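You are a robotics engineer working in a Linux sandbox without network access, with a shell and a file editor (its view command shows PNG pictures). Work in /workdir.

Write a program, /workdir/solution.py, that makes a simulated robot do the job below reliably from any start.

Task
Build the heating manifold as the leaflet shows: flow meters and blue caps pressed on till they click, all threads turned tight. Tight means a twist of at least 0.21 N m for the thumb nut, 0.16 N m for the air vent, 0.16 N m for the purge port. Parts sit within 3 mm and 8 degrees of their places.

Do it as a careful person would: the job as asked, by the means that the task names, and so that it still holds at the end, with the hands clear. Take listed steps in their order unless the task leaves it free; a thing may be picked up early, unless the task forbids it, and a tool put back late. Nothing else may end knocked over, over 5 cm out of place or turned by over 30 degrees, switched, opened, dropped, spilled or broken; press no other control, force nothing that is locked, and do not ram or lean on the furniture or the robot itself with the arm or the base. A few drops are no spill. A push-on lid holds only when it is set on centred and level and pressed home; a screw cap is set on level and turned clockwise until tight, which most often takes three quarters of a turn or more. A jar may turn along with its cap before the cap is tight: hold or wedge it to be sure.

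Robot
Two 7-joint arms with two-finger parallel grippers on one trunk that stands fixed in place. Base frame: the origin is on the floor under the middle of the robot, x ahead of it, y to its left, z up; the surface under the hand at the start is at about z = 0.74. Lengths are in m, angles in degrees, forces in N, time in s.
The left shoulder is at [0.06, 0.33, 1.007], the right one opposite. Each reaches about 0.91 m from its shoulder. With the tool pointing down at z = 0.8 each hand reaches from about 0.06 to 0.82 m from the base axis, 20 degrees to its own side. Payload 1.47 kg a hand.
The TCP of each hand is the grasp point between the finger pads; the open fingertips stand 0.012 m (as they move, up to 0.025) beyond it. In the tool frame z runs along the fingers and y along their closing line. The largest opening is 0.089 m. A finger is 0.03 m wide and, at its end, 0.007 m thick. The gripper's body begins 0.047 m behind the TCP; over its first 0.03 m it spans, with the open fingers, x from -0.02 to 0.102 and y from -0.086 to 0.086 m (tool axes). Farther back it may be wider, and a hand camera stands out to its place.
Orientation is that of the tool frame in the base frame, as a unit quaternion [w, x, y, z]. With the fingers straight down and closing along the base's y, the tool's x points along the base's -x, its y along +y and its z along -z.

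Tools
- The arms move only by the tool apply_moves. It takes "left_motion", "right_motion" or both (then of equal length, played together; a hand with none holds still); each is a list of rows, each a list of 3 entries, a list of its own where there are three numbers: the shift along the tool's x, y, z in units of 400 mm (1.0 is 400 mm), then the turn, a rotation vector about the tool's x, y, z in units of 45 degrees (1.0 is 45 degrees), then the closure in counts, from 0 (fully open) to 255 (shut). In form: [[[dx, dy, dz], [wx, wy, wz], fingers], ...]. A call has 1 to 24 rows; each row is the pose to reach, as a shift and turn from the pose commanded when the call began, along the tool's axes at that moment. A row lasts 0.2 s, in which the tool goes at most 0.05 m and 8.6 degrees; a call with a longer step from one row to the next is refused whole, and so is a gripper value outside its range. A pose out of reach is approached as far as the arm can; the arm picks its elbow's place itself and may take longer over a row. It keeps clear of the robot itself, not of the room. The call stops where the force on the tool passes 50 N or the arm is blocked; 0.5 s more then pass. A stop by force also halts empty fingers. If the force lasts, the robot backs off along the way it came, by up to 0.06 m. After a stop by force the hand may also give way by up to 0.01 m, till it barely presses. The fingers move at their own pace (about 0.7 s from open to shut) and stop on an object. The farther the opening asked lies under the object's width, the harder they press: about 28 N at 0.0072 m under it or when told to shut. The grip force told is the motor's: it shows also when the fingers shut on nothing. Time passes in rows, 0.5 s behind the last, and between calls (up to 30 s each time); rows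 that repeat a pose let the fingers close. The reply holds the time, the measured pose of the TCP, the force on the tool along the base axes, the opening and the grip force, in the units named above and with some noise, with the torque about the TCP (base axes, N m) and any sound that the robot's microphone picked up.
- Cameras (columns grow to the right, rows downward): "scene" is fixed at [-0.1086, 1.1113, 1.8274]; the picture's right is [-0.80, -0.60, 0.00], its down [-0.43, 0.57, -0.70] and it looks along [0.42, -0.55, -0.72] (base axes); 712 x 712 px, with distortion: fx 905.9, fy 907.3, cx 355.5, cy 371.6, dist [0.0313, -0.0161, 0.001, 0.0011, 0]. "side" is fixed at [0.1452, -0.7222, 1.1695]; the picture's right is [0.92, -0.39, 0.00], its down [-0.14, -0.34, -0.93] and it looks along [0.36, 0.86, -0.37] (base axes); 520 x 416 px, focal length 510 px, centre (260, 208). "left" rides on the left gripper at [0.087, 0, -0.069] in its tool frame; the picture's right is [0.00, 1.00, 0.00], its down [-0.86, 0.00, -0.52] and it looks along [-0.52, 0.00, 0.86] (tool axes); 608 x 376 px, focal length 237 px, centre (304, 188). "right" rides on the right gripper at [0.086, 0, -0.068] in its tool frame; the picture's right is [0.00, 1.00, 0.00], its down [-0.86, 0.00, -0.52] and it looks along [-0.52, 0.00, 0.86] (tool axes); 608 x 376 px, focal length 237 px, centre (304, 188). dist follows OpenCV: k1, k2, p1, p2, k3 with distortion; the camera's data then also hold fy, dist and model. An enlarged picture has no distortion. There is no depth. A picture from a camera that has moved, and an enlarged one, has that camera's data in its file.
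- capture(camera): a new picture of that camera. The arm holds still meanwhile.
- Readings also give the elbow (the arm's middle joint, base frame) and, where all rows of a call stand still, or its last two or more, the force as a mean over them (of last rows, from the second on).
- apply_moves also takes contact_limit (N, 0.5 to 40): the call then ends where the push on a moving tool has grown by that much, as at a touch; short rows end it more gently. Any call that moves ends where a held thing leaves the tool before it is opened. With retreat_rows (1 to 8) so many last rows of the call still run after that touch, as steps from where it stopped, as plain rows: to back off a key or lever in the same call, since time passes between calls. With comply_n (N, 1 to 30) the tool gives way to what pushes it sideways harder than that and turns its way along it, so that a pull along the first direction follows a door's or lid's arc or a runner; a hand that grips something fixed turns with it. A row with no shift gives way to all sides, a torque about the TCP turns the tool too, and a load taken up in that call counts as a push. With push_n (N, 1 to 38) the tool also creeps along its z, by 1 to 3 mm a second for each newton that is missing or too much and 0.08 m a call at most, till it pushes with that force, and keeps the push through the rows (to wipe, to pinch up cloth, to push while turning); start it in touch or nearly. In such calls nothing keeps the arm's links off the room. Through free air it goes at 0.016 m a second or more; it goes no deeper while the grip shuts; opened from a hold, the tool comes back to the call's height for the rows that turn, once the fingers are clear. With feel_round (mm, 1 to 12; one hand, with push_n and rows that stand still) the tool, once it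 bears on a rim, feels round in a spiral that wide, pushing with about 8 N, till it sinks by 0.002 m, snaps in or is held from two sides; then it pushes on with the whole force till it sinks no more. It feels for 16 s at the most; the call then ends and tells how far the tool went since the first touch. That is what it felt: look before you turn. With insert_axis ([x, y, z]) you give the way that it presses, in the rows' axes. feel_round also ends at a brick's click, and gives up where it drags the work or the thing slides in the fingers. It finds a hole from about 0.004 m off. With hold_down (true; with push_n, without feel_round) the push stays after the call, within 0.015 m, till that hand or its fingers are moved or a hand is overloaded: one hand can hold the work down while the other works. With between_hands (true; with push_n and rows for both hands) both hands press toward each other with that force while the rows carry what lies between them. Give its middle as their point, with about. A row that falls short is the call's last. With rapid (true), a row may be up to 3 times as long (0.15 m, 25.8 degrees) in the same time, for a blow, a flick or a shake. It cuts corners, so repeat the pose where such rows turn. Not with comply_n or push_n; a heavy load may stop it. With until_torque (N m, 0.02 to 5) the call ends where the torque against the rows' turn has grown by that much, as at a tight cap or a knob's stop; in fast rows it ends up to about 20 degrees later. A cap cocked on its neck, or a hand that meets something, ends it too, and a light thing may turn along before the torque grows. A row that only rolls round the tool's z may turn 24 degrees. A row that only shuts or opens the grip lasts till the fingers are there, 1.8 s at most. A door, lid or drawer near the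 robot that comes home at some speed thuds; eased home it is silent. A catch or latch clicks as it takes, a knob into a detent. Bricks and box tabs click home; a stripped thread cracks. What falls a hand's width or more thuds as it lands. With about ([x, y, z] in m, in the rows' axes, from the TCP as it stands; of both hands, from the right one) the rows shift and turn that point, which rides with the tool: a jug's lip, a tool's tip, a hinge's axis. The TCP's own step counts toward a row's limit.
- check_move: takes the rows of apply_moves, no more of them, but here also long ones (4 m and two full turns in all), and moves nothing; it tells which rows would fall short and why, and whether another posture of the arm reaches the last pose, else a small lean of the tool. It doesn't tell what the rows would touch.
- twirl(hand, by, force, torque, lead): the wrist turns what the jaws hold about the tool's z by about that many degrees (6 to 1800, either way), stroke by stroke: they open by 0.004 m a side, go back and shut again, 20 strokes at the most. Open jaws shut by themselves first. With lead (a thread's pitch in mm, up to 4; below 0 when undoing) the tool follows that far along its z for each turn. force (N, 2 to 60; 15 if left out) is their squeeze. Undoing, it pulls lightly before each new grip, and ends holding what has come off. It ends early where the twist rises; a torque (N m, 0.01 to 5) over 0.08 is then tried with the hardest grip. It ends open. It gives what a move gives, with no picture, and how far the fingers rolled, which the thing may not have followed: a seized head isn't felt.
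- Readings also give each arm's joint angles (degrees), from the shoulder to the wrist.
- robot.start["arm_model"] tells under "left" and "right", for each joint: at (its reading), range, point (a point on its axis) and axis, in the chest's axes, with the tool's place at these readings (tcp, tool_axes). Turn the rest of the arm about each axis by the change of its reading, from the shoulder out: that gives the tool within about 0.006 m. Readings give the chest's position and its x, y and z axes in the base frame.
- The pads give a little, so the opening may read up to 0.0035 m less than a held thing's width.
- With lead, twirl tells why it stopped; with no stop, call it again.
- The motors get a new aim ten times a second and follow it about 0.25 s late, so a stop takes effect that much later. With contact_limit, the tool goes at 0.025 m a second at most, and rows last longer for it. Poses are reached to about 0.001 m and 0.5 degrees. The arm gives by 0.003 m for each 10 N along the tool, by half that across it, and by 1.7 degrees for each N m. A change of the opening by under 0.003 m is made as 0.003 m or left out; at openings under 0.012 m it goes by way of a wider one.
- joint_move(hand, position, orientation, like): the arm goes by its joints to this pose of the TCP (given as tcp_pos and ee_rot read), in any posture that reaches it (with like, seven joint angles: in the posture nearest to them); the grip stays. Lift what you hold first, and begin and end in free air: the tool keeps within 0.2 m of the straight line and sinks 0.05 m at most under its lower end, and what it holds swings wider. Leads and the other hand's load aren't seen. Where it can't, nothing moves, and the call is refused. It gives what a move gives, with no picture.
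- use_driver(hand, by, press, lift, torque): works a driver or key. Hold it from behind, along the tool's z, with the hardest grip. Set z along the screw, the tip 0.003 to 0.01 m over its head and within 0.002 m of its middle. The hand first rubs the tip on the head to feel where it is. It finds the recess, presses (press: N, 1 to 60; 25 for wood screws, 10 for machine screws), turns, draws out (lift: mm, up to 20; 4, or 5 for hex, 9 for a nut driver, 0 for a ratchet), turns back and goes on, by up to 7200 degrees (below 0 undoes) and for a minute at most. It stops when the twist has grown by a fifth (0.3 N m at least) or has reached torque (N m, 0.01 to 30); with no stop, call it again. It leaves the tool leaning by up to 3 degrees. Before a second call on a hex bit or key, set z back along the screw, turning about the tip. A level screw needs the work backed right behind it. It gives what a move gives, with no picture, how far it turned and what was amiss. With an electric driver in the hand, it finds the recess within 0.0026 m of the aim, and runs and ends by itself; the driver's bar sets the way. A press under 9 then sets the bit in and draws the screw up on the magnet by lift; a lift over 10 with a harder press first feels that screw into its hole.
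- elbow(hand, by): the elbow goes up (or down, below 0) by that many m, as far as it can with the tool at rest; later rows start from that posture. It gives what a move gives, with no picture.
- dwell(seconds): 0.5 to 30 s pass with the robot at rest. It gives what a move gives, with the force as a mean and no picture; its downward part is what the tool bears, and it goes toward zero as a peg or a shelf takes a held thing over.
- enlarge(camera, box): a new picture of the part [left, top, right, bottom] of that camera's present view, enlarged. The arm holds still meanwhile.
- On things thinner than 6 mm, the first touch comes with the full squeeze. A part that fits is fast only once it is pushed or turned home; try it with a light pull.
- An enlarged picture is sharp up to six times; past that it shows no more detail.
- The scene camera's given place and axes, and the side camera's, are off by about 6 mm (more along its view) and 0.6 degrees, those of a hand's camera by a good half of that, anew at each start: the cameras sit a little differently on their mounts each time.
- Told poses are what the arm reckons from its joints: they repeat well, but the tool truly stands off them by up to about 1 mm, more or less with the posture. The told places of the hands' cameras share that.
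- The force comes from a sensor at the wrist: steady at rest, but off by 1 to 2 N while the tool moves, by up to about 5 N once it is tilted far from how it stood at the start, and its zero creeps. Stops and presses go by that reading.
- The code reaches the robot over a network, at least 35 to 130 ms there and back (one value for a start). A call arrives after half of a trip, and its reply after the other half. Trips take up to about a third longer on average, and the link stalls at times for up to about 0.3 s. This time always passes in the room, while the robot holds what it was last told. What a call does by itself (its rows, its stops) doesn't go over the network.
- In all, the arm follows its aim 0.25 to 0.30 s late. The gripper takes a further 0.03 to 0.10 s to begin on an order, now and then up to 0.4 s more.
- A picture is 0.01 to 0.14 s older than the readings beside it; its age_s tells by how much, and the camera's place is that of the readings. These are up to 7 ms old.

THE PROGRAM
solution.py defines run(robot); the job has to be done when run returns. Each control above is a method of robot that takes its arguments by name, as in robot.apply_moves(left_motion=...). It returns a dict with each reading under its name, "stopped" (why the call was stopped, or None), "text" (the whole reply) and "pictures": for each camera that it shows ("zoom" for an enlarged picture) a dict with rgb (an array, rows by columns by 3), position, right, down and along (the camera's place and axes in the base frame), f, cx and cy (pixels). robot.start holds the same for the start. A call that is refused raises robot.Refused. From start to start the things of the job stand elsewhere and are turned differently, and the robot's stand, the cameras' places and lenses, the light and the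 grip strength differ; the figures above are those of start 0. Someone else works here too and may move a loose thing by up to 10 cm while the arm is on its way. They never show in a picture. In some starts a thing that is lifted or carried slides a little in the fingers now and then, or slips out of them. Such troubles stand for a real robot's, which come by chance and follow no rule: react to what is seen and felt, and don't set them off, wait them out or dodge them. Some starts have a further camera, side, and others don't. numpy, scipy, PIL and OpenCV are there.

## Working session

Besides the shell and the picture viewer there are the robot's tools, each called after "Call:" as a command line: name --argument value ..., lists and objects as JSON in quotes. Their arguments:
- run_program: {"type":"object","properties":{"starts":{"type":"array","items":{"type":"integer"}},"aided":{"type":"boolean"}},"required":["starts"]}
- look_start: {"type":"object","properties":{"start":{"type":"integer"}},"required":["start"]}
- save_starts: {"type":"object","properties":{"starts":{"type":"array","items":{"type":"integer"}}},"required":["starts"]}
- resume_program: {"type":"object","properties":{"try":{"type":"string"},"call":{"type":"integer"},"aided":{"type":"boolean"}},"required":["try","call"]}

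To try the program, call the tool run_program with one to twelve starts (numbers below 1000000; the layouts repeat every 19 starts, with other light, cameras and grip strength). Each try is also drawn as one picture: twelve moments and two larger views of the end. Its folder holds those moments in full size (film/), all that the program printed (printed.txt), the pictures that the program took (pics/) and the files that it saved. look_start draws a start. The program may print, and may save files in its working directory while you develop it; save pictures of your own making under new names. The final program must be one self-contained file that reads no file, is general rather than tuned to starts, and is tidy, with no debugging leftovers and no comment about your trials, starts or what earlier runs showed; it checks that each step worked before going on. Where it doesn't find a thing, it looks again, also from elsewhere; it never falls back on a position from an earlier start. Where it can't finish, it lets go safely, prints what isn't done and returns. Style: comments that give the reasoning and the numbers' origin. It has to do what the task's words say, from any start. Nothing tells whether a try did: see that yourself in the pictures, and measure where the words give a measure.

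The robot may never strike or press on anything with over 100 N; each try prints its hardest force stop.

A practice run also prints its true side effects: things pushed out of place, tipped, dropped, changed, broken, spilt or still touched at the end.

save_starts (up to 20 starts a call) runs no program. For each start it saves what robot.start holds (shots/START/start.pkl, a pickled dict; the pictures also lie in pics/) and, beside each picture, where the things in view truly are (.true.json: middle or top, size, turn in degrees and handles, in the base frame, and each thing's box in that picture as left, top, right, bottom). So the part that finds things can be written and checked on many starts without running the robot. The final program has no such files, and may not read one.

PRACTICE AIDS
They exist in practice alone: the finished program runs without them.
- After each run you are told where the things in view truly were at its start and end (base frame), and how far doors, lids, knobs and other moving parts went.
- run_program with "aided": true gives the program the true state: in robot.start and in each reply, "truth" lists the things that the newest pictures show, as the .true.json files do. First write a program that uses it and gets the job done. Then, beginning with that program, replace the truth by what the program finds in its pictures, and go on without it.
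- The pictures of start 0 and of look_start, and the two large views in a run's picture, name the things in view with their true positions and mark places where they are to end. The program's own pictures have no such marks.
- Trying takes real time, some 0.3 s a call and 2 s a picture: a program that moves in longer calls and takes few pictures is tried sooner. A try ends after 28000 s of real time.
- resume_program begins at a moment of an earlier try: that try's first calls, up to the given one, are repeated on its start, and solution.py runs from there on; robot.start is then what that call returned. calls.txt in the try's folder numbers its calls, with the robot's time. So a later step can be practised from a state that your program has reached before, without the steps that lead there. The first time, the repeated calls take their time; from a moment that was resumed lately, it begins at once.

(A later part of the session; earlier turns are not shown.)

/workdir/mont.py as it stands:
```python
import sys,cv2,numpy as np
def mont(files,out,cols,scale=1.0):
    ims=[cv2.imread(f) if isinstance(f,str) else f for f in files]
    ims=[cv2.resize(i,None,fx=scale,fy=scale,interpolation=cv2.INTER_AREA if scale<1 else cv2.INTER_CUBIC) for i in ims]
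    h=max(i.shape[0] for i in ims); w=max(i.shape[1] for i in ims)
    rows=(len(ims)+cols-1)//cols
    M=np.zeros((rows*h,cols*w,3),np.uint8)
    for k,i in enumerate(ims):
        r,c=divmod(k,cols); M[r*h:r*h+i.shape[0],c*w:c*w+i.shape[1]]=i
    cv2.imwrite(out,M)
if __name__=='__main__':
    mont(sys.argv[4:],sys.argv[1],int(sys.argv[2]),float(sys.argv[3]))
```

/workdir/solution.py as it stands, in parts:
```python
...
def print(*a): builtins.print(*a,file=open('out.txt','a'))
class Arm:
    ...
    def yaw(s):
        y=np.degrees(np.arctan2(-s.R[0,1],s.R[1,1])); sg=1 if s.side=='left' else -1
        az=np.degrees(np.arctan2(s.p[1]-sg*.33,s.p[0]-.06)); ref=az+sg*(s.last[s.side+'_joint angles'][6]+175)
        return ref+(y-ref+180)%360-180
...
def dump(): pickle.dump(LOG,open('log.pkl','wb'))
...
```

View /workdir/v/a.png

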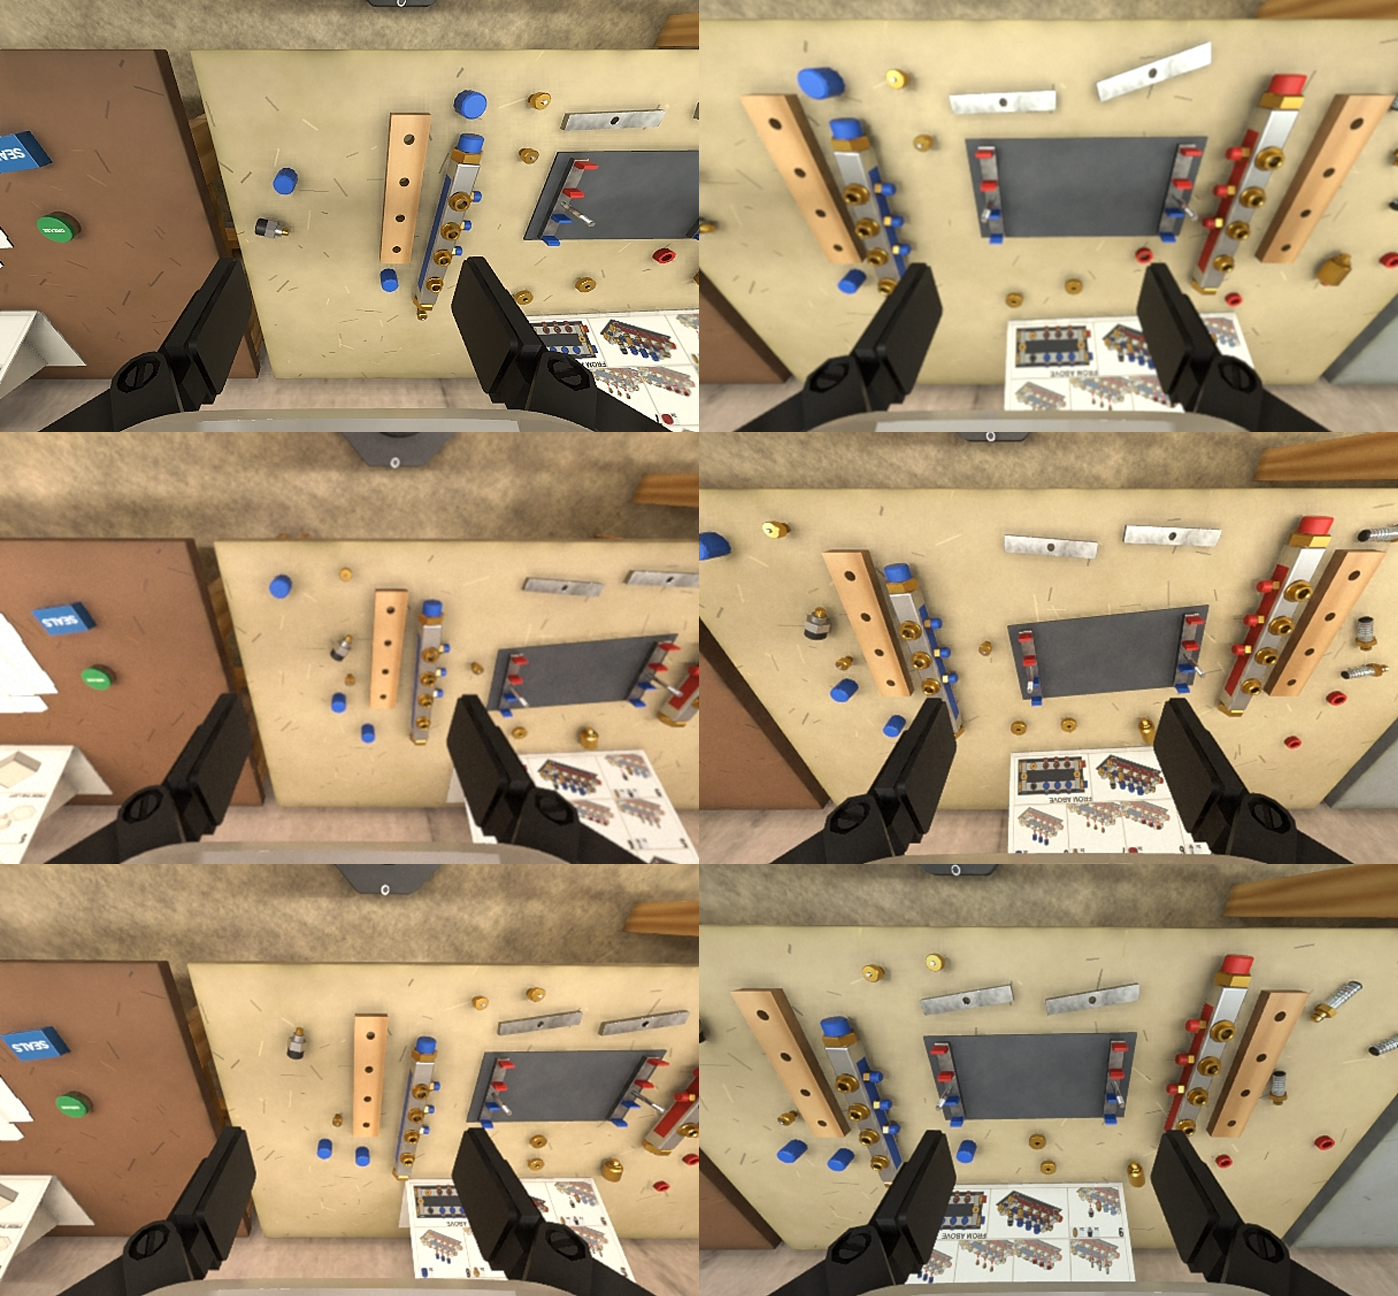

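```bash
cd /workdir
mkdir -p src dev; cat > src/a_base.py <<'E'
"""Builds the heating manifold that the leaflet shows.

Lengths are in mm, angles in degrees and forces in N.  The world frame is the
base frame with z counted from the table top.  A pose is a 4 x 4 matrix.
"""
import cv2
import numpy as np
from numpy.linalg import inv, norm
from scipy.spatial import ConvexHull
from scipy.spatial.transform import Rotation

TABLE = np.array([0.0, 0.0, 740.0])     # the world's origin in the base frame (task text)
UP = np.array([0.0, 0.0, 1.0])


class Trouble(Exception):
    """A step did not go as planned; the caller looks again and tries anew."""


# ------------------------------------------------------------------ geometry

def pose(at=(0, 0, 0), rotation=np.eye(3)):
    result = np.eye(4)
    result[:3, :3], result[:3, 3] = rotation, at
    return result


def turn(x=0, y=0, z=0):
    """The pose that turns by this rotation vector."""
    return pose(rotation=Rotation.from_rotvec([x, y, z], degrees=True).as_matrix())


def shift(x=0, y=0, z=0):
    return pose((x, y, z))


def carry(frame, points):
    """Points given in a frame, expressed in that frame's parent."""
    return np.asarray(points) @ frame[:3, :3].T + frame[:3, 3]


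def rotation_vector(frame):
    return Rotation.from_matrix(frame[:3, :3]).as_rotvec(degrees=True)


def heading(vector):
    return np.degrees(np.arctan2(vector[1], vector[0]))


def angle_between(a, b):
    return np.degrees(np.arctan2(norm(np.cross(a, b)), np.dot(a, b)))


def wrap(angle):
    return (angle + 180) % 360 - 180


def swing(a, b):
    """The shortest turn that takes direction a to direction b, as a rotation vector."""
    axis = np.cross(a, b)
    return axis / (norm(axis) + 1e-12) * angle_between(a, b)


def tool_pose(at, yaw, tilt=0):
    """Fingers down, the camera behind them as seen along yaw; tilt raises the camera."""
    return shift(*at) @ turn(z=yaw) @ turn(y=tilt + 180)


def lean_and_yaw(tool):
    """Splits a tool's orientation into its lean from straight down and its yaw."""
    lean = swing(-UP, tool[:3, 2])
    return lean, heading(-(turn(*-lean) @ tool)[:3, 0])
E
cat > src/d_hand.py <<'E'


# --------------------------------------------------------------------- hands

FULL_OPENING = 88.9


class Hand:
    """One arm with its gripper and camera."""

    def __init__(self, robot, side):
        self.robot, self.side, self.reply = robot, side, robot.start
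        self.sign = 1 if side == 'left' else -1
        self.shoulder = np.array([60, 330 * self.sign, 1007]) - TABLE
        self.asked = self.opening           # the opening that the rows ask for
        self.heard = []
        told = robot.start['pictures'][side]
        axes = Rotation.from_matrix(np.transpose([told['right'], told['down'], told['along']]))
        self.mount = inv(self.pose) @ pose(np.array(told['position']) * 1000 - TABLE, axes.as_matrix())

    def read(self, name):
        return np.array(self.reply[f'{self.side}_{name}'])

    @property
    def pose(self):
        w, x, y, z = self.read('ee_rot')
        return pose(self.read('tcp_pos') * 1000 - TABLE, Rotation.from_quat([x, y, z, w]).as_matrix())

    @property
    def at(self):
        return self.pose[:3, 3]

    @property
    def opening(self):
        return float(self.read('opening')) * 1000

    def call(self, control, **arguments):
        self.reply = getattr(self.robot, control)(**arguments)
        if self.reply.get('heard'):
            self.heard.append(str(self.reply['heard']))
        return self.reply.get('stopped')

    def view(self, box=None):
        """A new picture of the hand's camera, or of a part of what it sees."""
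        if box is None:
            self.call('capture', camera=self.side)
        else:
            self.call('enlarge', camera=self.side, box=[int(edge) for edge in box])
        return View(self.reply['pictures']['zoom' if box else self.side], self)

    def wind(self, tool):
        """The last joint's angle for a pose, roughly.

        It is near zero with the camera on the side away from the shoulder, and ends at 175.
        """
        return wrap(lean_and_yaw(tool)[1] - heading(tool[:3, 3] - self.shoulder) - 180)

    def path(self, start, goal):
        """Poses from start to goal in steps that a row may take (40 of 50 mm, 8 of 8.6 degrees)."""
        (lean0, yaw0), (lean1, yaw1) = lean_and_yaw(start), lean_and_yaw(goal)
        wound = self.wind(start)
        if norm(start[:2, 3] - self.at[:2]) < 1 and abs(wound) > 120:
            joint = self.sign * self.read('joint angles')[6]        # tells which end it is at
            wound = joint + wrap(wound - joint)
        about = wrap(heading(goal[:3, 3] - self.shoulder) - heading(start[:3, 3] - self.shoulder))
        by = wrap(yaw1 - yaw0)
        if abs(by) > 10 or abs(about) > 10:
            by = self.wind(goal) - wound + about
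        way = goal[:3, 3] - start[:3, 3]
        count = int(max(norm(way) / 40, np.hypot(by, norm(lean1 - lean0)) / 7.8)) + 1
        return [shift(*(start[:3, 3] + way * part)) @ turn(*(lean0 + (lean1 - lean0) * part))
                @ tool_pose((0, 0, 0), yaw0 + by * part) for part in np.arange(1, count + 1) / count]

    def rows(self, start, poses):
        closure = 255 * (1 - self.asked / FULL_OPENING)
        steps = [inv(start) @ goal for goal in poses]
        return {f'{self.side}_motion': [[(step[:3, 3] / 400).tolist(), (rotation_vector(step) / 45).tolist(),
                                         float(np.clip(closure, 0, 255))] for step in steps]}

    def follow(self, poses, **options):
        """Runs through the poses and settles; returns why it stopped early, if it did.

        Rows count from the commanded pose, but are worked out from the measured one,
        so that each call also takes out the error that the last one left.
        """
        start, poses = self.pose, list(poses) + [poses[-1]]
        while poses:
            now, poses = poses[:20], poses[20:]
            stopped = self.call('apply_moves', **self.rows(start, now), **options)
            if stopped:
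                return stopped
            start = now[-1]
        return None

    def move(self, goal, **options):
        return self.follow(self.path(self.pose, goal), **options)

    def grip(self, opening):
        self.asked = float(np.clip(opening, 0, FULL_OPENING))
        self.follow([self.pose])
E
cat > dev/collect.py <<'E'

import pickle
class View:
    def __init__(s,p,h): s.d=dict(rgb=p['rgb'],f=p['f'],cx=p['cx'],cy=p['cy'],tool=h.pose,opening=h.opening,side=h.side,mount=h.mount,joints=h.read('joint angles'),truth=h.reply.get('truth'))
def run(robot):
    L=[]; H=[Hand(robot,s) for s in('left','right')]
    def log(tag,v): v.d['tag']=tag; L.append(v.d)
    for h in H: log('start',View(robot.start['pictures'][h.side],h))
    def go(h,T):
        s=h.move(T); e=norm(h.at-T[:3,3])
        if s or e>5: print(h.side,T[:3,3],round(e,1),s and s[:200],h.read('joint angles'))
    go(H[1],tool_pose((330,-300,300),180,31))
    for h,P in ((H[0],[(330,230),(560,230),(560,560),(330,560)]),(H[1],[(330,-300),(560,-300),(560,-40),(330,-40)])):
        for k,(x,y) in enumerate(P):
            go(h,tool_pose((x,y,300),180,31)); log('full',h.view()); log('survey',h.view([76,0,532,282]))
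            o=(60,30,45,10)[k]; h.grip(o); w=(130,100,115,90)[k]; log('finger',h.view([304-w,180,304+w,180+w*1.237])); h.grip(89)
    pickle.dump(L,open('log.pkl','wb'))
E
cat src/a_base.py src/d_hand.py dev/collect.py > solution.py; python3 -c "
import pickle,solution as S
class R: start=pickle.load(open('shots/7/start.pkl','rb'))
h=S.Hand(R,'left'); print(h.mount.round(2),h.wind(h.pose)); P=h.path(h.pose,S.tool_pose((330,230,300),180,31)); print(len(P),P[-1].round(2),S.tool_pose((330,230,300),180,31).round(2),[round(h.wind(p)) for p in P])
h=S.Hand(R,'right'); print(h.wind(h.pose)); P=h.path(h.pose,S.tool_pose((330,-300,300),180,31)); print([round(h.wind(p)) for p in P])
"
```

```text
[[ -0.    -0.86  -0.52  86.2 ]
 [  1.    -0.    -0.    -0.7 ]
 [ -0.    -0.52   0.86 -69.6 ]
 [  0.     0.     0.     1.  ]] 168.11069999085373
24 [[  0.86  -0.     0.52 330.  ]
 [ -0.    -1.    -0.   230.  ]
 [  0.52  -0.    -0.86 300.  ]
 [  0.     0.     0.     1.  ]] [[  0.86  -0.     0.52 330.  ]
 [ -0.    -1.    -0.   230.  ]
 [  0.52   0.    -0.86 300.  ]
 [  0.     0.     0.     1.  ]] [161, 155, 148, 142, 135, 129, 122, 116, 109, 103, 97, 90, 84, 78, 72, 66, 60, 54, 48, 43, 37, 31, 26, 20]
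141.8038168386937
[135, 129, 122, 115, 109, 102, 96, 90, 83, 77, 71, 64, 58, 52, 46, 40, 34, 28, 22, 16, 11, 5, -1, -6]
```

Call:
run_program --starts '[7,12]' --aided true

```text
start 7: the program crashed; ended at 12 s after 5 calls; force stops 0; side effects: none; picture: runs/016_start7/film.png
truly, at the start (base frame, m): back plate middle [0.414, 0.234, 0.777], turned -94.0 degrees; supply bar middle [0.401, 0.473, 0.764], turned 0.0 degrees; return bar middle [0.426, 0.002, 0.764], turned -1.0 degrees; clamp strap middle [0.251, 0.351, 0.745], turned -170.0 degrees; clamp strap middle [0.228, 0.188, 0.745], turned -179.0 degrees; lock ring middle [0.276, 0.666, 0.746], turned 150.0 degrees; valve insert middle [0.376, -0.162, 0.754], turned -113.0 degrees; lock ring middle [0.67, 0.481, 0.746], turned 179.0 degrees; valve insert middle [0.281, 0.136, 0.754], turned 137.0 degrees; lock ring middle [0.551, 0.558, 0.746], turned 47.0 degrees; valve insert middle [0.574, 0.154, 0.754], turned 37.0 degrees; thumb nut middle [0.551, 0.243, 0.747], turned 167.0 degrees; thumb nut middle [0.579, 0.327, 0.747], turned -43.0 degrees; flow meter middle [0.337, 0.42, 0.749], turned 146.0 degrees; valve cap middle [0.38, -0.258, 0.756], turned -84.0 degrees; flow meter middle [0.474, 0.674, 0.749], turned 130.0 degrees
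truly, at the end (base frame, m): back plate middle [0.414, 0.234, 0.777], turned -94.0 degrees; supply bar middle [0.401, 0.473, 0.764], turned 0.0 degrees; return bar middle [0.426, 0.002, 0.764], turned -1.0 degrees; clamp strap middle [0.251, 0.351, 0.745], turned -170.0 degrees; clamp strap middle [0.228, 0.188, 0.745], turned -179.0 degrees; lock ring middle [0.276, 0.666, 0.746], turned 150.0 degrees; valve insert middle [0.376, -0.162, 0.754], turned -113.0 degrees; lock ring middle [0.67, 0.481, 0.746], turned 179.0 degrees; valve insert middle [0.281, 0.136, 0.754], turned 137.0 degrees; lock ring middle [0.551, 0.558, 0.746], turned 47.0 degrees; valve insert middle [0.574, 0.154, 0.754], turned 37.0 degrees; thumb nut middle [0.551, 0.243, 0.747], turned 167.0 degrees; thumb nut middle [0.579, 0.327, 0.747], turned -43.0 degrees; flow meter middle [0.337, 0.42, 0.749], turned 146.0 degrees; valve cap middle [0.38, -0.258, 0.756], turned -84.0 degrees; flow meter middle [0.474, 0.674, 0.749], turned 130.0 degrees
Traceback (most recent call last):
  File "solution.py", line 187, in run
    go(h,tool_pose((x,y,300),180,31)); log('full',h.view()); log('survey',h.view([76,0,532,282]))
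                                                  ~~~~~~^^
  File "solution.py", line 121, in view
    return View(self.reply['pictures']['zoom' if box else self.side], self)
  File "solution.py", line 176, in __init__
    def __init__(s,p,h): s.d=dict(rgb=p['rgb'],f=p['f'],cx=p['cx'],cy=p['cy'],tool=h.pose,opening=h.opening,side=h.side,mount=h.mount,joints=h.read('joint angles'),truth=h.reply.get('truth'))
                                                                                   ^^^^^^
  File "solution.py", line 98, in pose
    w, x, y, z = self.read('ee_rot')
                 ~~~~~~~~~^^^^^^^^^^
  File "solution.py", line 94, in read
    return np.array(self.reply[f'{self.side}_{name}'])
                    ~~~~~~~~~~^^^^^^^^^^^^^^^^^^^^^^^
KeyError: 'left_ee_rot'

start 12: the program crashed; ended at 13 s after 5 calls; force stops 0; side effects: none; picture: runs/016_start12/film.png
truly, at the start (base frame, m): back plate middle [0.583, 0.268, 0.777], turned -84.0 degrees; supply bar middle [0.531, 0.489, 0.764], turned 0.0 degrees; return bar middle [0.587, -0.008, 0.764], turned 4.0 degrees; clamp strap middle [0.397, 0.33, 0.745], turned -2.0 degrees; clamp strap middle [0.41, 0.177, 0.745], turned -4.0 degrees; lock ring middle [0.787, 0.666, 0.746], turned -67.0 degrees; valve insert middle [0.56, 0.076, 0.754], turned 104.0 degrees; lock ring middle [0.451, 0.752, 0.746], turned 84.0 degrees; valve insert middle [0.587, -0.154, 0.754], turned -161.0 degrees; lock ring middle [0.67, 0.691, 0.746], turned -164.0 degrees; valve insert middle [0.388, -0.161, 0.754], turned -128.0 degrees; thumb nut middle [0.742, 0.116, 0.747], turned 14.0 degrees; thumb nut middle [0.733, 0.212, 0.747], turned 28.0 degrees; flow meter middle [0.609, 0.701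, 0.749], turned -71.0 degrees; valve cap middle [0.73, -0.115, 0.756], turned -39.0 degrees; flow meter middle [0.538, 0.66, 0.749], turned -152.0 degrees
truly, at the end (base frame, m): back plate middle [0.583, 0.268, 0.777], turned -84.0 degrees; supply bar middle [0.531, 0.489, 0.764], turned 0.0 degrees; return bar middle [0.587, -0.008, 0.764], turned 4.0 degrees; clamp strap middle [0.397, 0.33, 0.745], turned -2.0 degrees; clamp strap middle [0.41, 0.177, 0.745], turned -4.0 degrees; lock ring middle [0.787, 0.666, 0.746], turned -67.0 degrees; valve insert middle [0.56, 0.076, 0.754], turned 104.0 degrees; lock ring middle [0.451, 0.752, 0.746], turned 84.0 degrees; valve insert middle [0.587, -0.154, 0.754], turned -161.0 degrees; lock ring middle [0.67, 0.691, 0.746], turned -164.0 degrees; valve insert middle [0.388, -0.161, 0.754], turned -128.0 degrees; thumb nut middle [0.742, 0.116, 0.747], turned 14.0 degrees; thumb nut middle [0.733, 0.212, 0.747], turned 28.0 degrees; flow meter middle [0.609, 0.701, 0.749], turned -71.0 degrees; valve cap middle [0.73, -0.115, 0.756], turned -39.0 degrees; flow meter middle [0.538, 0.66, 0.749], turned -152.0 degrees
Traceback (most recent call last):
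  File "solution.py", line 187, in run
    go(h,tool_pose((x,y,300),180,31)); log('full',h.view()); log('survey',h.view([76,0,532,282]))
                                                  ~~~~~~^^
  File "solution.py", line 121, in view
    return View(self.reply['pictures']['zoom' if box else self.side], self)
  File "solution.py", line 176, in __init__
    def __init__(s,p,h): s.d=dict(rgb=p['rgb'],f=p['f'],cx=p['cx'],cy=p['cy'],tool=h.pose,opening=h.opening,side=h.side,mount=h.mount,joints=h.read('joint angles'),truth=h.reply.get('truth'))
                                                                                   ^^^^^^
  File "solution.py", line 98, in pose
    w, x, y, z = self.read('ee_rot')
                 ~~~~~~~~~^^^^^^^^^^
  File "solution.py", line 94, in read
    return np.array(self.reply[f'{self.side}_{name}'])
                    ~~~~~~~~~~^^^^^^^^^^^^^^^^^^^^^^^
KeyError: 'left_ee_rot'
```

```bash
cd /workdir; python3 - <<'E'
s=open('src/d_hand.py').read()
s=s.replace("""        if box is None:
            self.call('capture', camera=self.side)
        else:
            self.call('enlarge', camera=self.side, box=[int(edge) for edge in box])
        return View(self.reply['pictures']['zoom' if box else self.side], self)
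""","""        if box is None:
            return View(self.robot.capture(camera=self.side)['pictures'][self.side], self)
        reply = self.robot.enlarge(camera=self.side, box=[int(edge) for edge in box])
        return View(reply['pictures']['zoom'], self)
""")
open('src/d_hand.py','w').write(s)
E
cat src/a_base.py src/d_hand.py dev/collect.py > solution.py
```

```text
(no output)
```

Call:
run_program --starts '[7]'

```text
start 7: the program ran to its end; ended at 51 s after 51 calls; force stops 0; side effects: none; picture: runs/017_start7/film.png
truly, at the start (base frame, m): back plate middle [0.414, 0.234, 0.777], turned -94.0 degrees; supply bar middle [0.401, 0.473, 0.764], turned 0.0 degrees; return bar middle [0.426, 0.002, 0.764], turned -1.0 degrees; clamp strap middle [0.251, 0.351, 0.745], turned -170.0 degrees; clamp strap middle [0.228, 0.188, 0.745], turned -179.0 degrees; lock ring middle [0.276, 0.666, 0.746], turned 150.0 degrees; valve insert middle [0.376, -0.162, 0.754], turned -113.0 degrees; lock ring middle [0.67, 0.481, 0.746], turned 179.0 degrees; valve insert middle [0.281, 0.136, 0.754], turned 137.0 degrees; lock ring middle [0.551, 0.558, 0.746], turned 47.0 degrees; valve insert middle [0.574, 0.154, 0.754], turned 37.0 degrees; thumb nut middle [0.551, 0.243, 0.747], turned 167.0 degrees; thumb nut middle [0.579, 0.327, 0.747], turned -43.0 degrees; flow meter middle [0.337, 0.42, 0.749], turned 146.0 degrees; valve cap middle [0.38, -0.258, 0.756], turned -84.0 degrees; flow meter middle [0.474, 0.674, 0.749], turned 130.0 degrees
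truly, at the end (base frame, m): back plate middle [0.414, 0.234, 0.777], turned -94.0 degrees; supply bar middle [0.401, 0.473, 0.764], turned 0.0 degrees; return bar middle [0.426, 0.002, 0.764], turned -1.0 degrees; clamp strap middle [0.251, 0.351, 0.745], turned -170.0 degrees; clamp strap middle [0.228, 0.188, 0.745], turned -179.0 degrees; lock ring middle [0.276, 0.666, 0.746], turned 150.0 degrees; valve insert middle [0.376, -0.162, 0.754], turned -113.0 degrees; lock ring middle [0.67, 0.481, 0.746], turned 179.0 degrees; valve insert middle [0.281, 0.136, 0.754], turned 137.0 degrees; lock ring middle [0.551, 0.558, 0.746], turned 47.0 degrees; valve insert middle [0.574, 0.154, 0.754], turned 37.0 degrees; thumb nut middle [0.551, 0.243, 0.747], turned 167.0 degrees; thumb nut middle [0.579, 0.327, 0.747], turned -43.0 degrees; flow meter middle [0.337, 0.42, 0.749], turned 146.0 degrees; valve cap middle [0.38, -0.258, 0.756], turned -84.0 degrees; flow meter middle [0.474, 0.674, 0.749], turned 130.0 degrees
```

```bash
cd /workdir; python3 - <<'E'
import pickle,glob
from mont import mont
L=pickle.load(open(sorted(glob.glob('runs/017*'))[0]+'/log.pkl','rb'))
for l in L:
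    if l['tag']=='full': print(l['side'],l['joints'])
mont([l['rgb'][:,:,::-1] for l in L[2:]],'v/a.png',3,0.6)
E
```

```text
left [ 27.4 -65.1   2.4 161.2 -14.6  56.9  33.9]
left [ 23.1 -14.   -9.6 131.1 -17.   33.5  24.8]
left [ 26.6  -8.1 -53.3 121.1  13.1  36.7 -36.7]
left [ -5.7 -54.2 -37.9 149.4 -15.   52.1 -30.4]
right [ -5.5 -74.1  10.7 164.1  12.   58.7  -3.2]
right [-14.7 -16.7  17.8 133.6   5.8  31.7   0. ]
right [-12.    2.3  47.6 112.9 -28.1  43.   52. ]
right [  9.5 -41.6  41.3 141.5   4.8  50.1  45.6]
```

View /workdir/v/a.png

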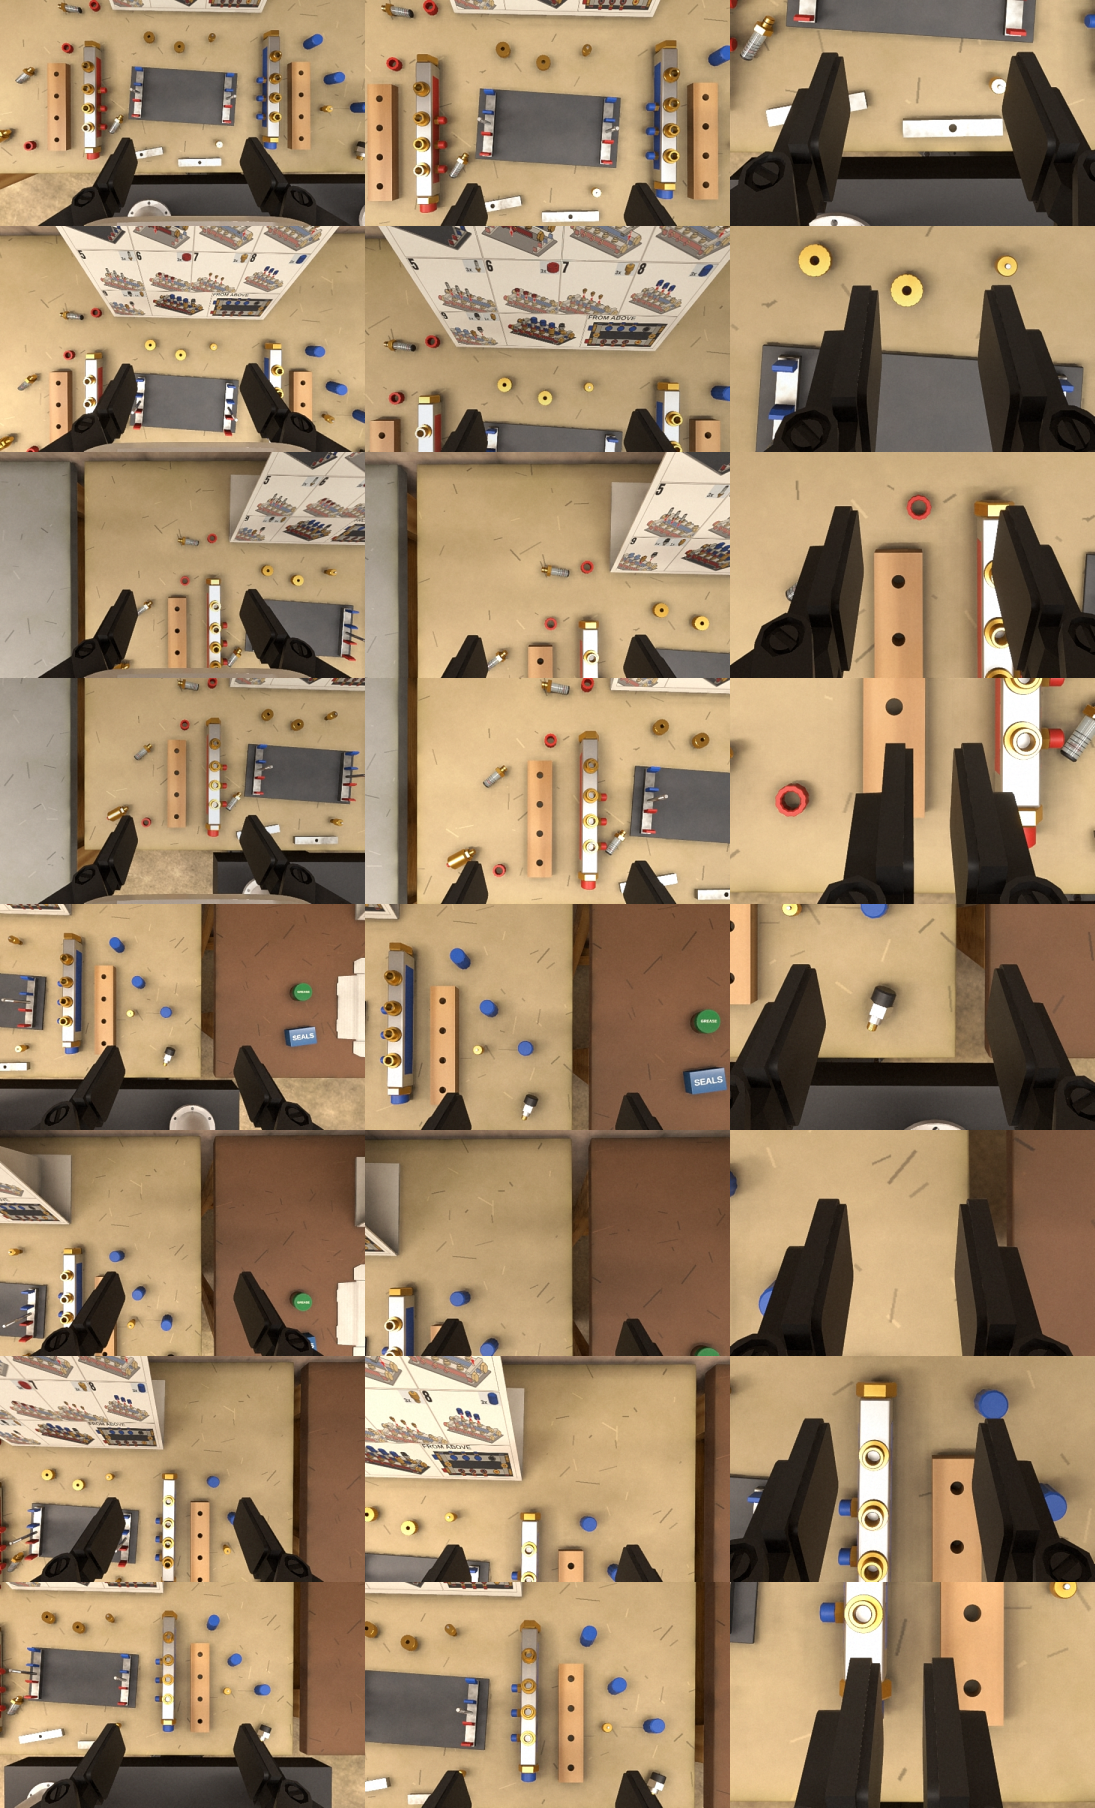

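```bash
cd /workdir; python3 - <<'E'
s=open('dev/collect.py').read()
s=s.replace("go(H[1],tool_pose((330,-300,300),180,31))","go(H[1],tool_pose((300,-280,300),180,15))")
s=s.replace("[(330,230),(560,230),(560,560),(330,560)]","[(300,250),(550,250),(550,560),(300,560)]").replace("[(330,-300),(560,-300),(560,-40),(330,-40)]","[(300,-280),(550,-280),(550,-20),(300,-20)]")
s=s.replace("tool_pose((x,y,300),180,31)","tool_pose((x,y,300),180,31 if x>400 else 15)")
open('dev/collect.py','w').write(s)
E
cat src/a_base.py src/d_hand.py dev/collect.py > solution.py
```

```text
(no output)
```

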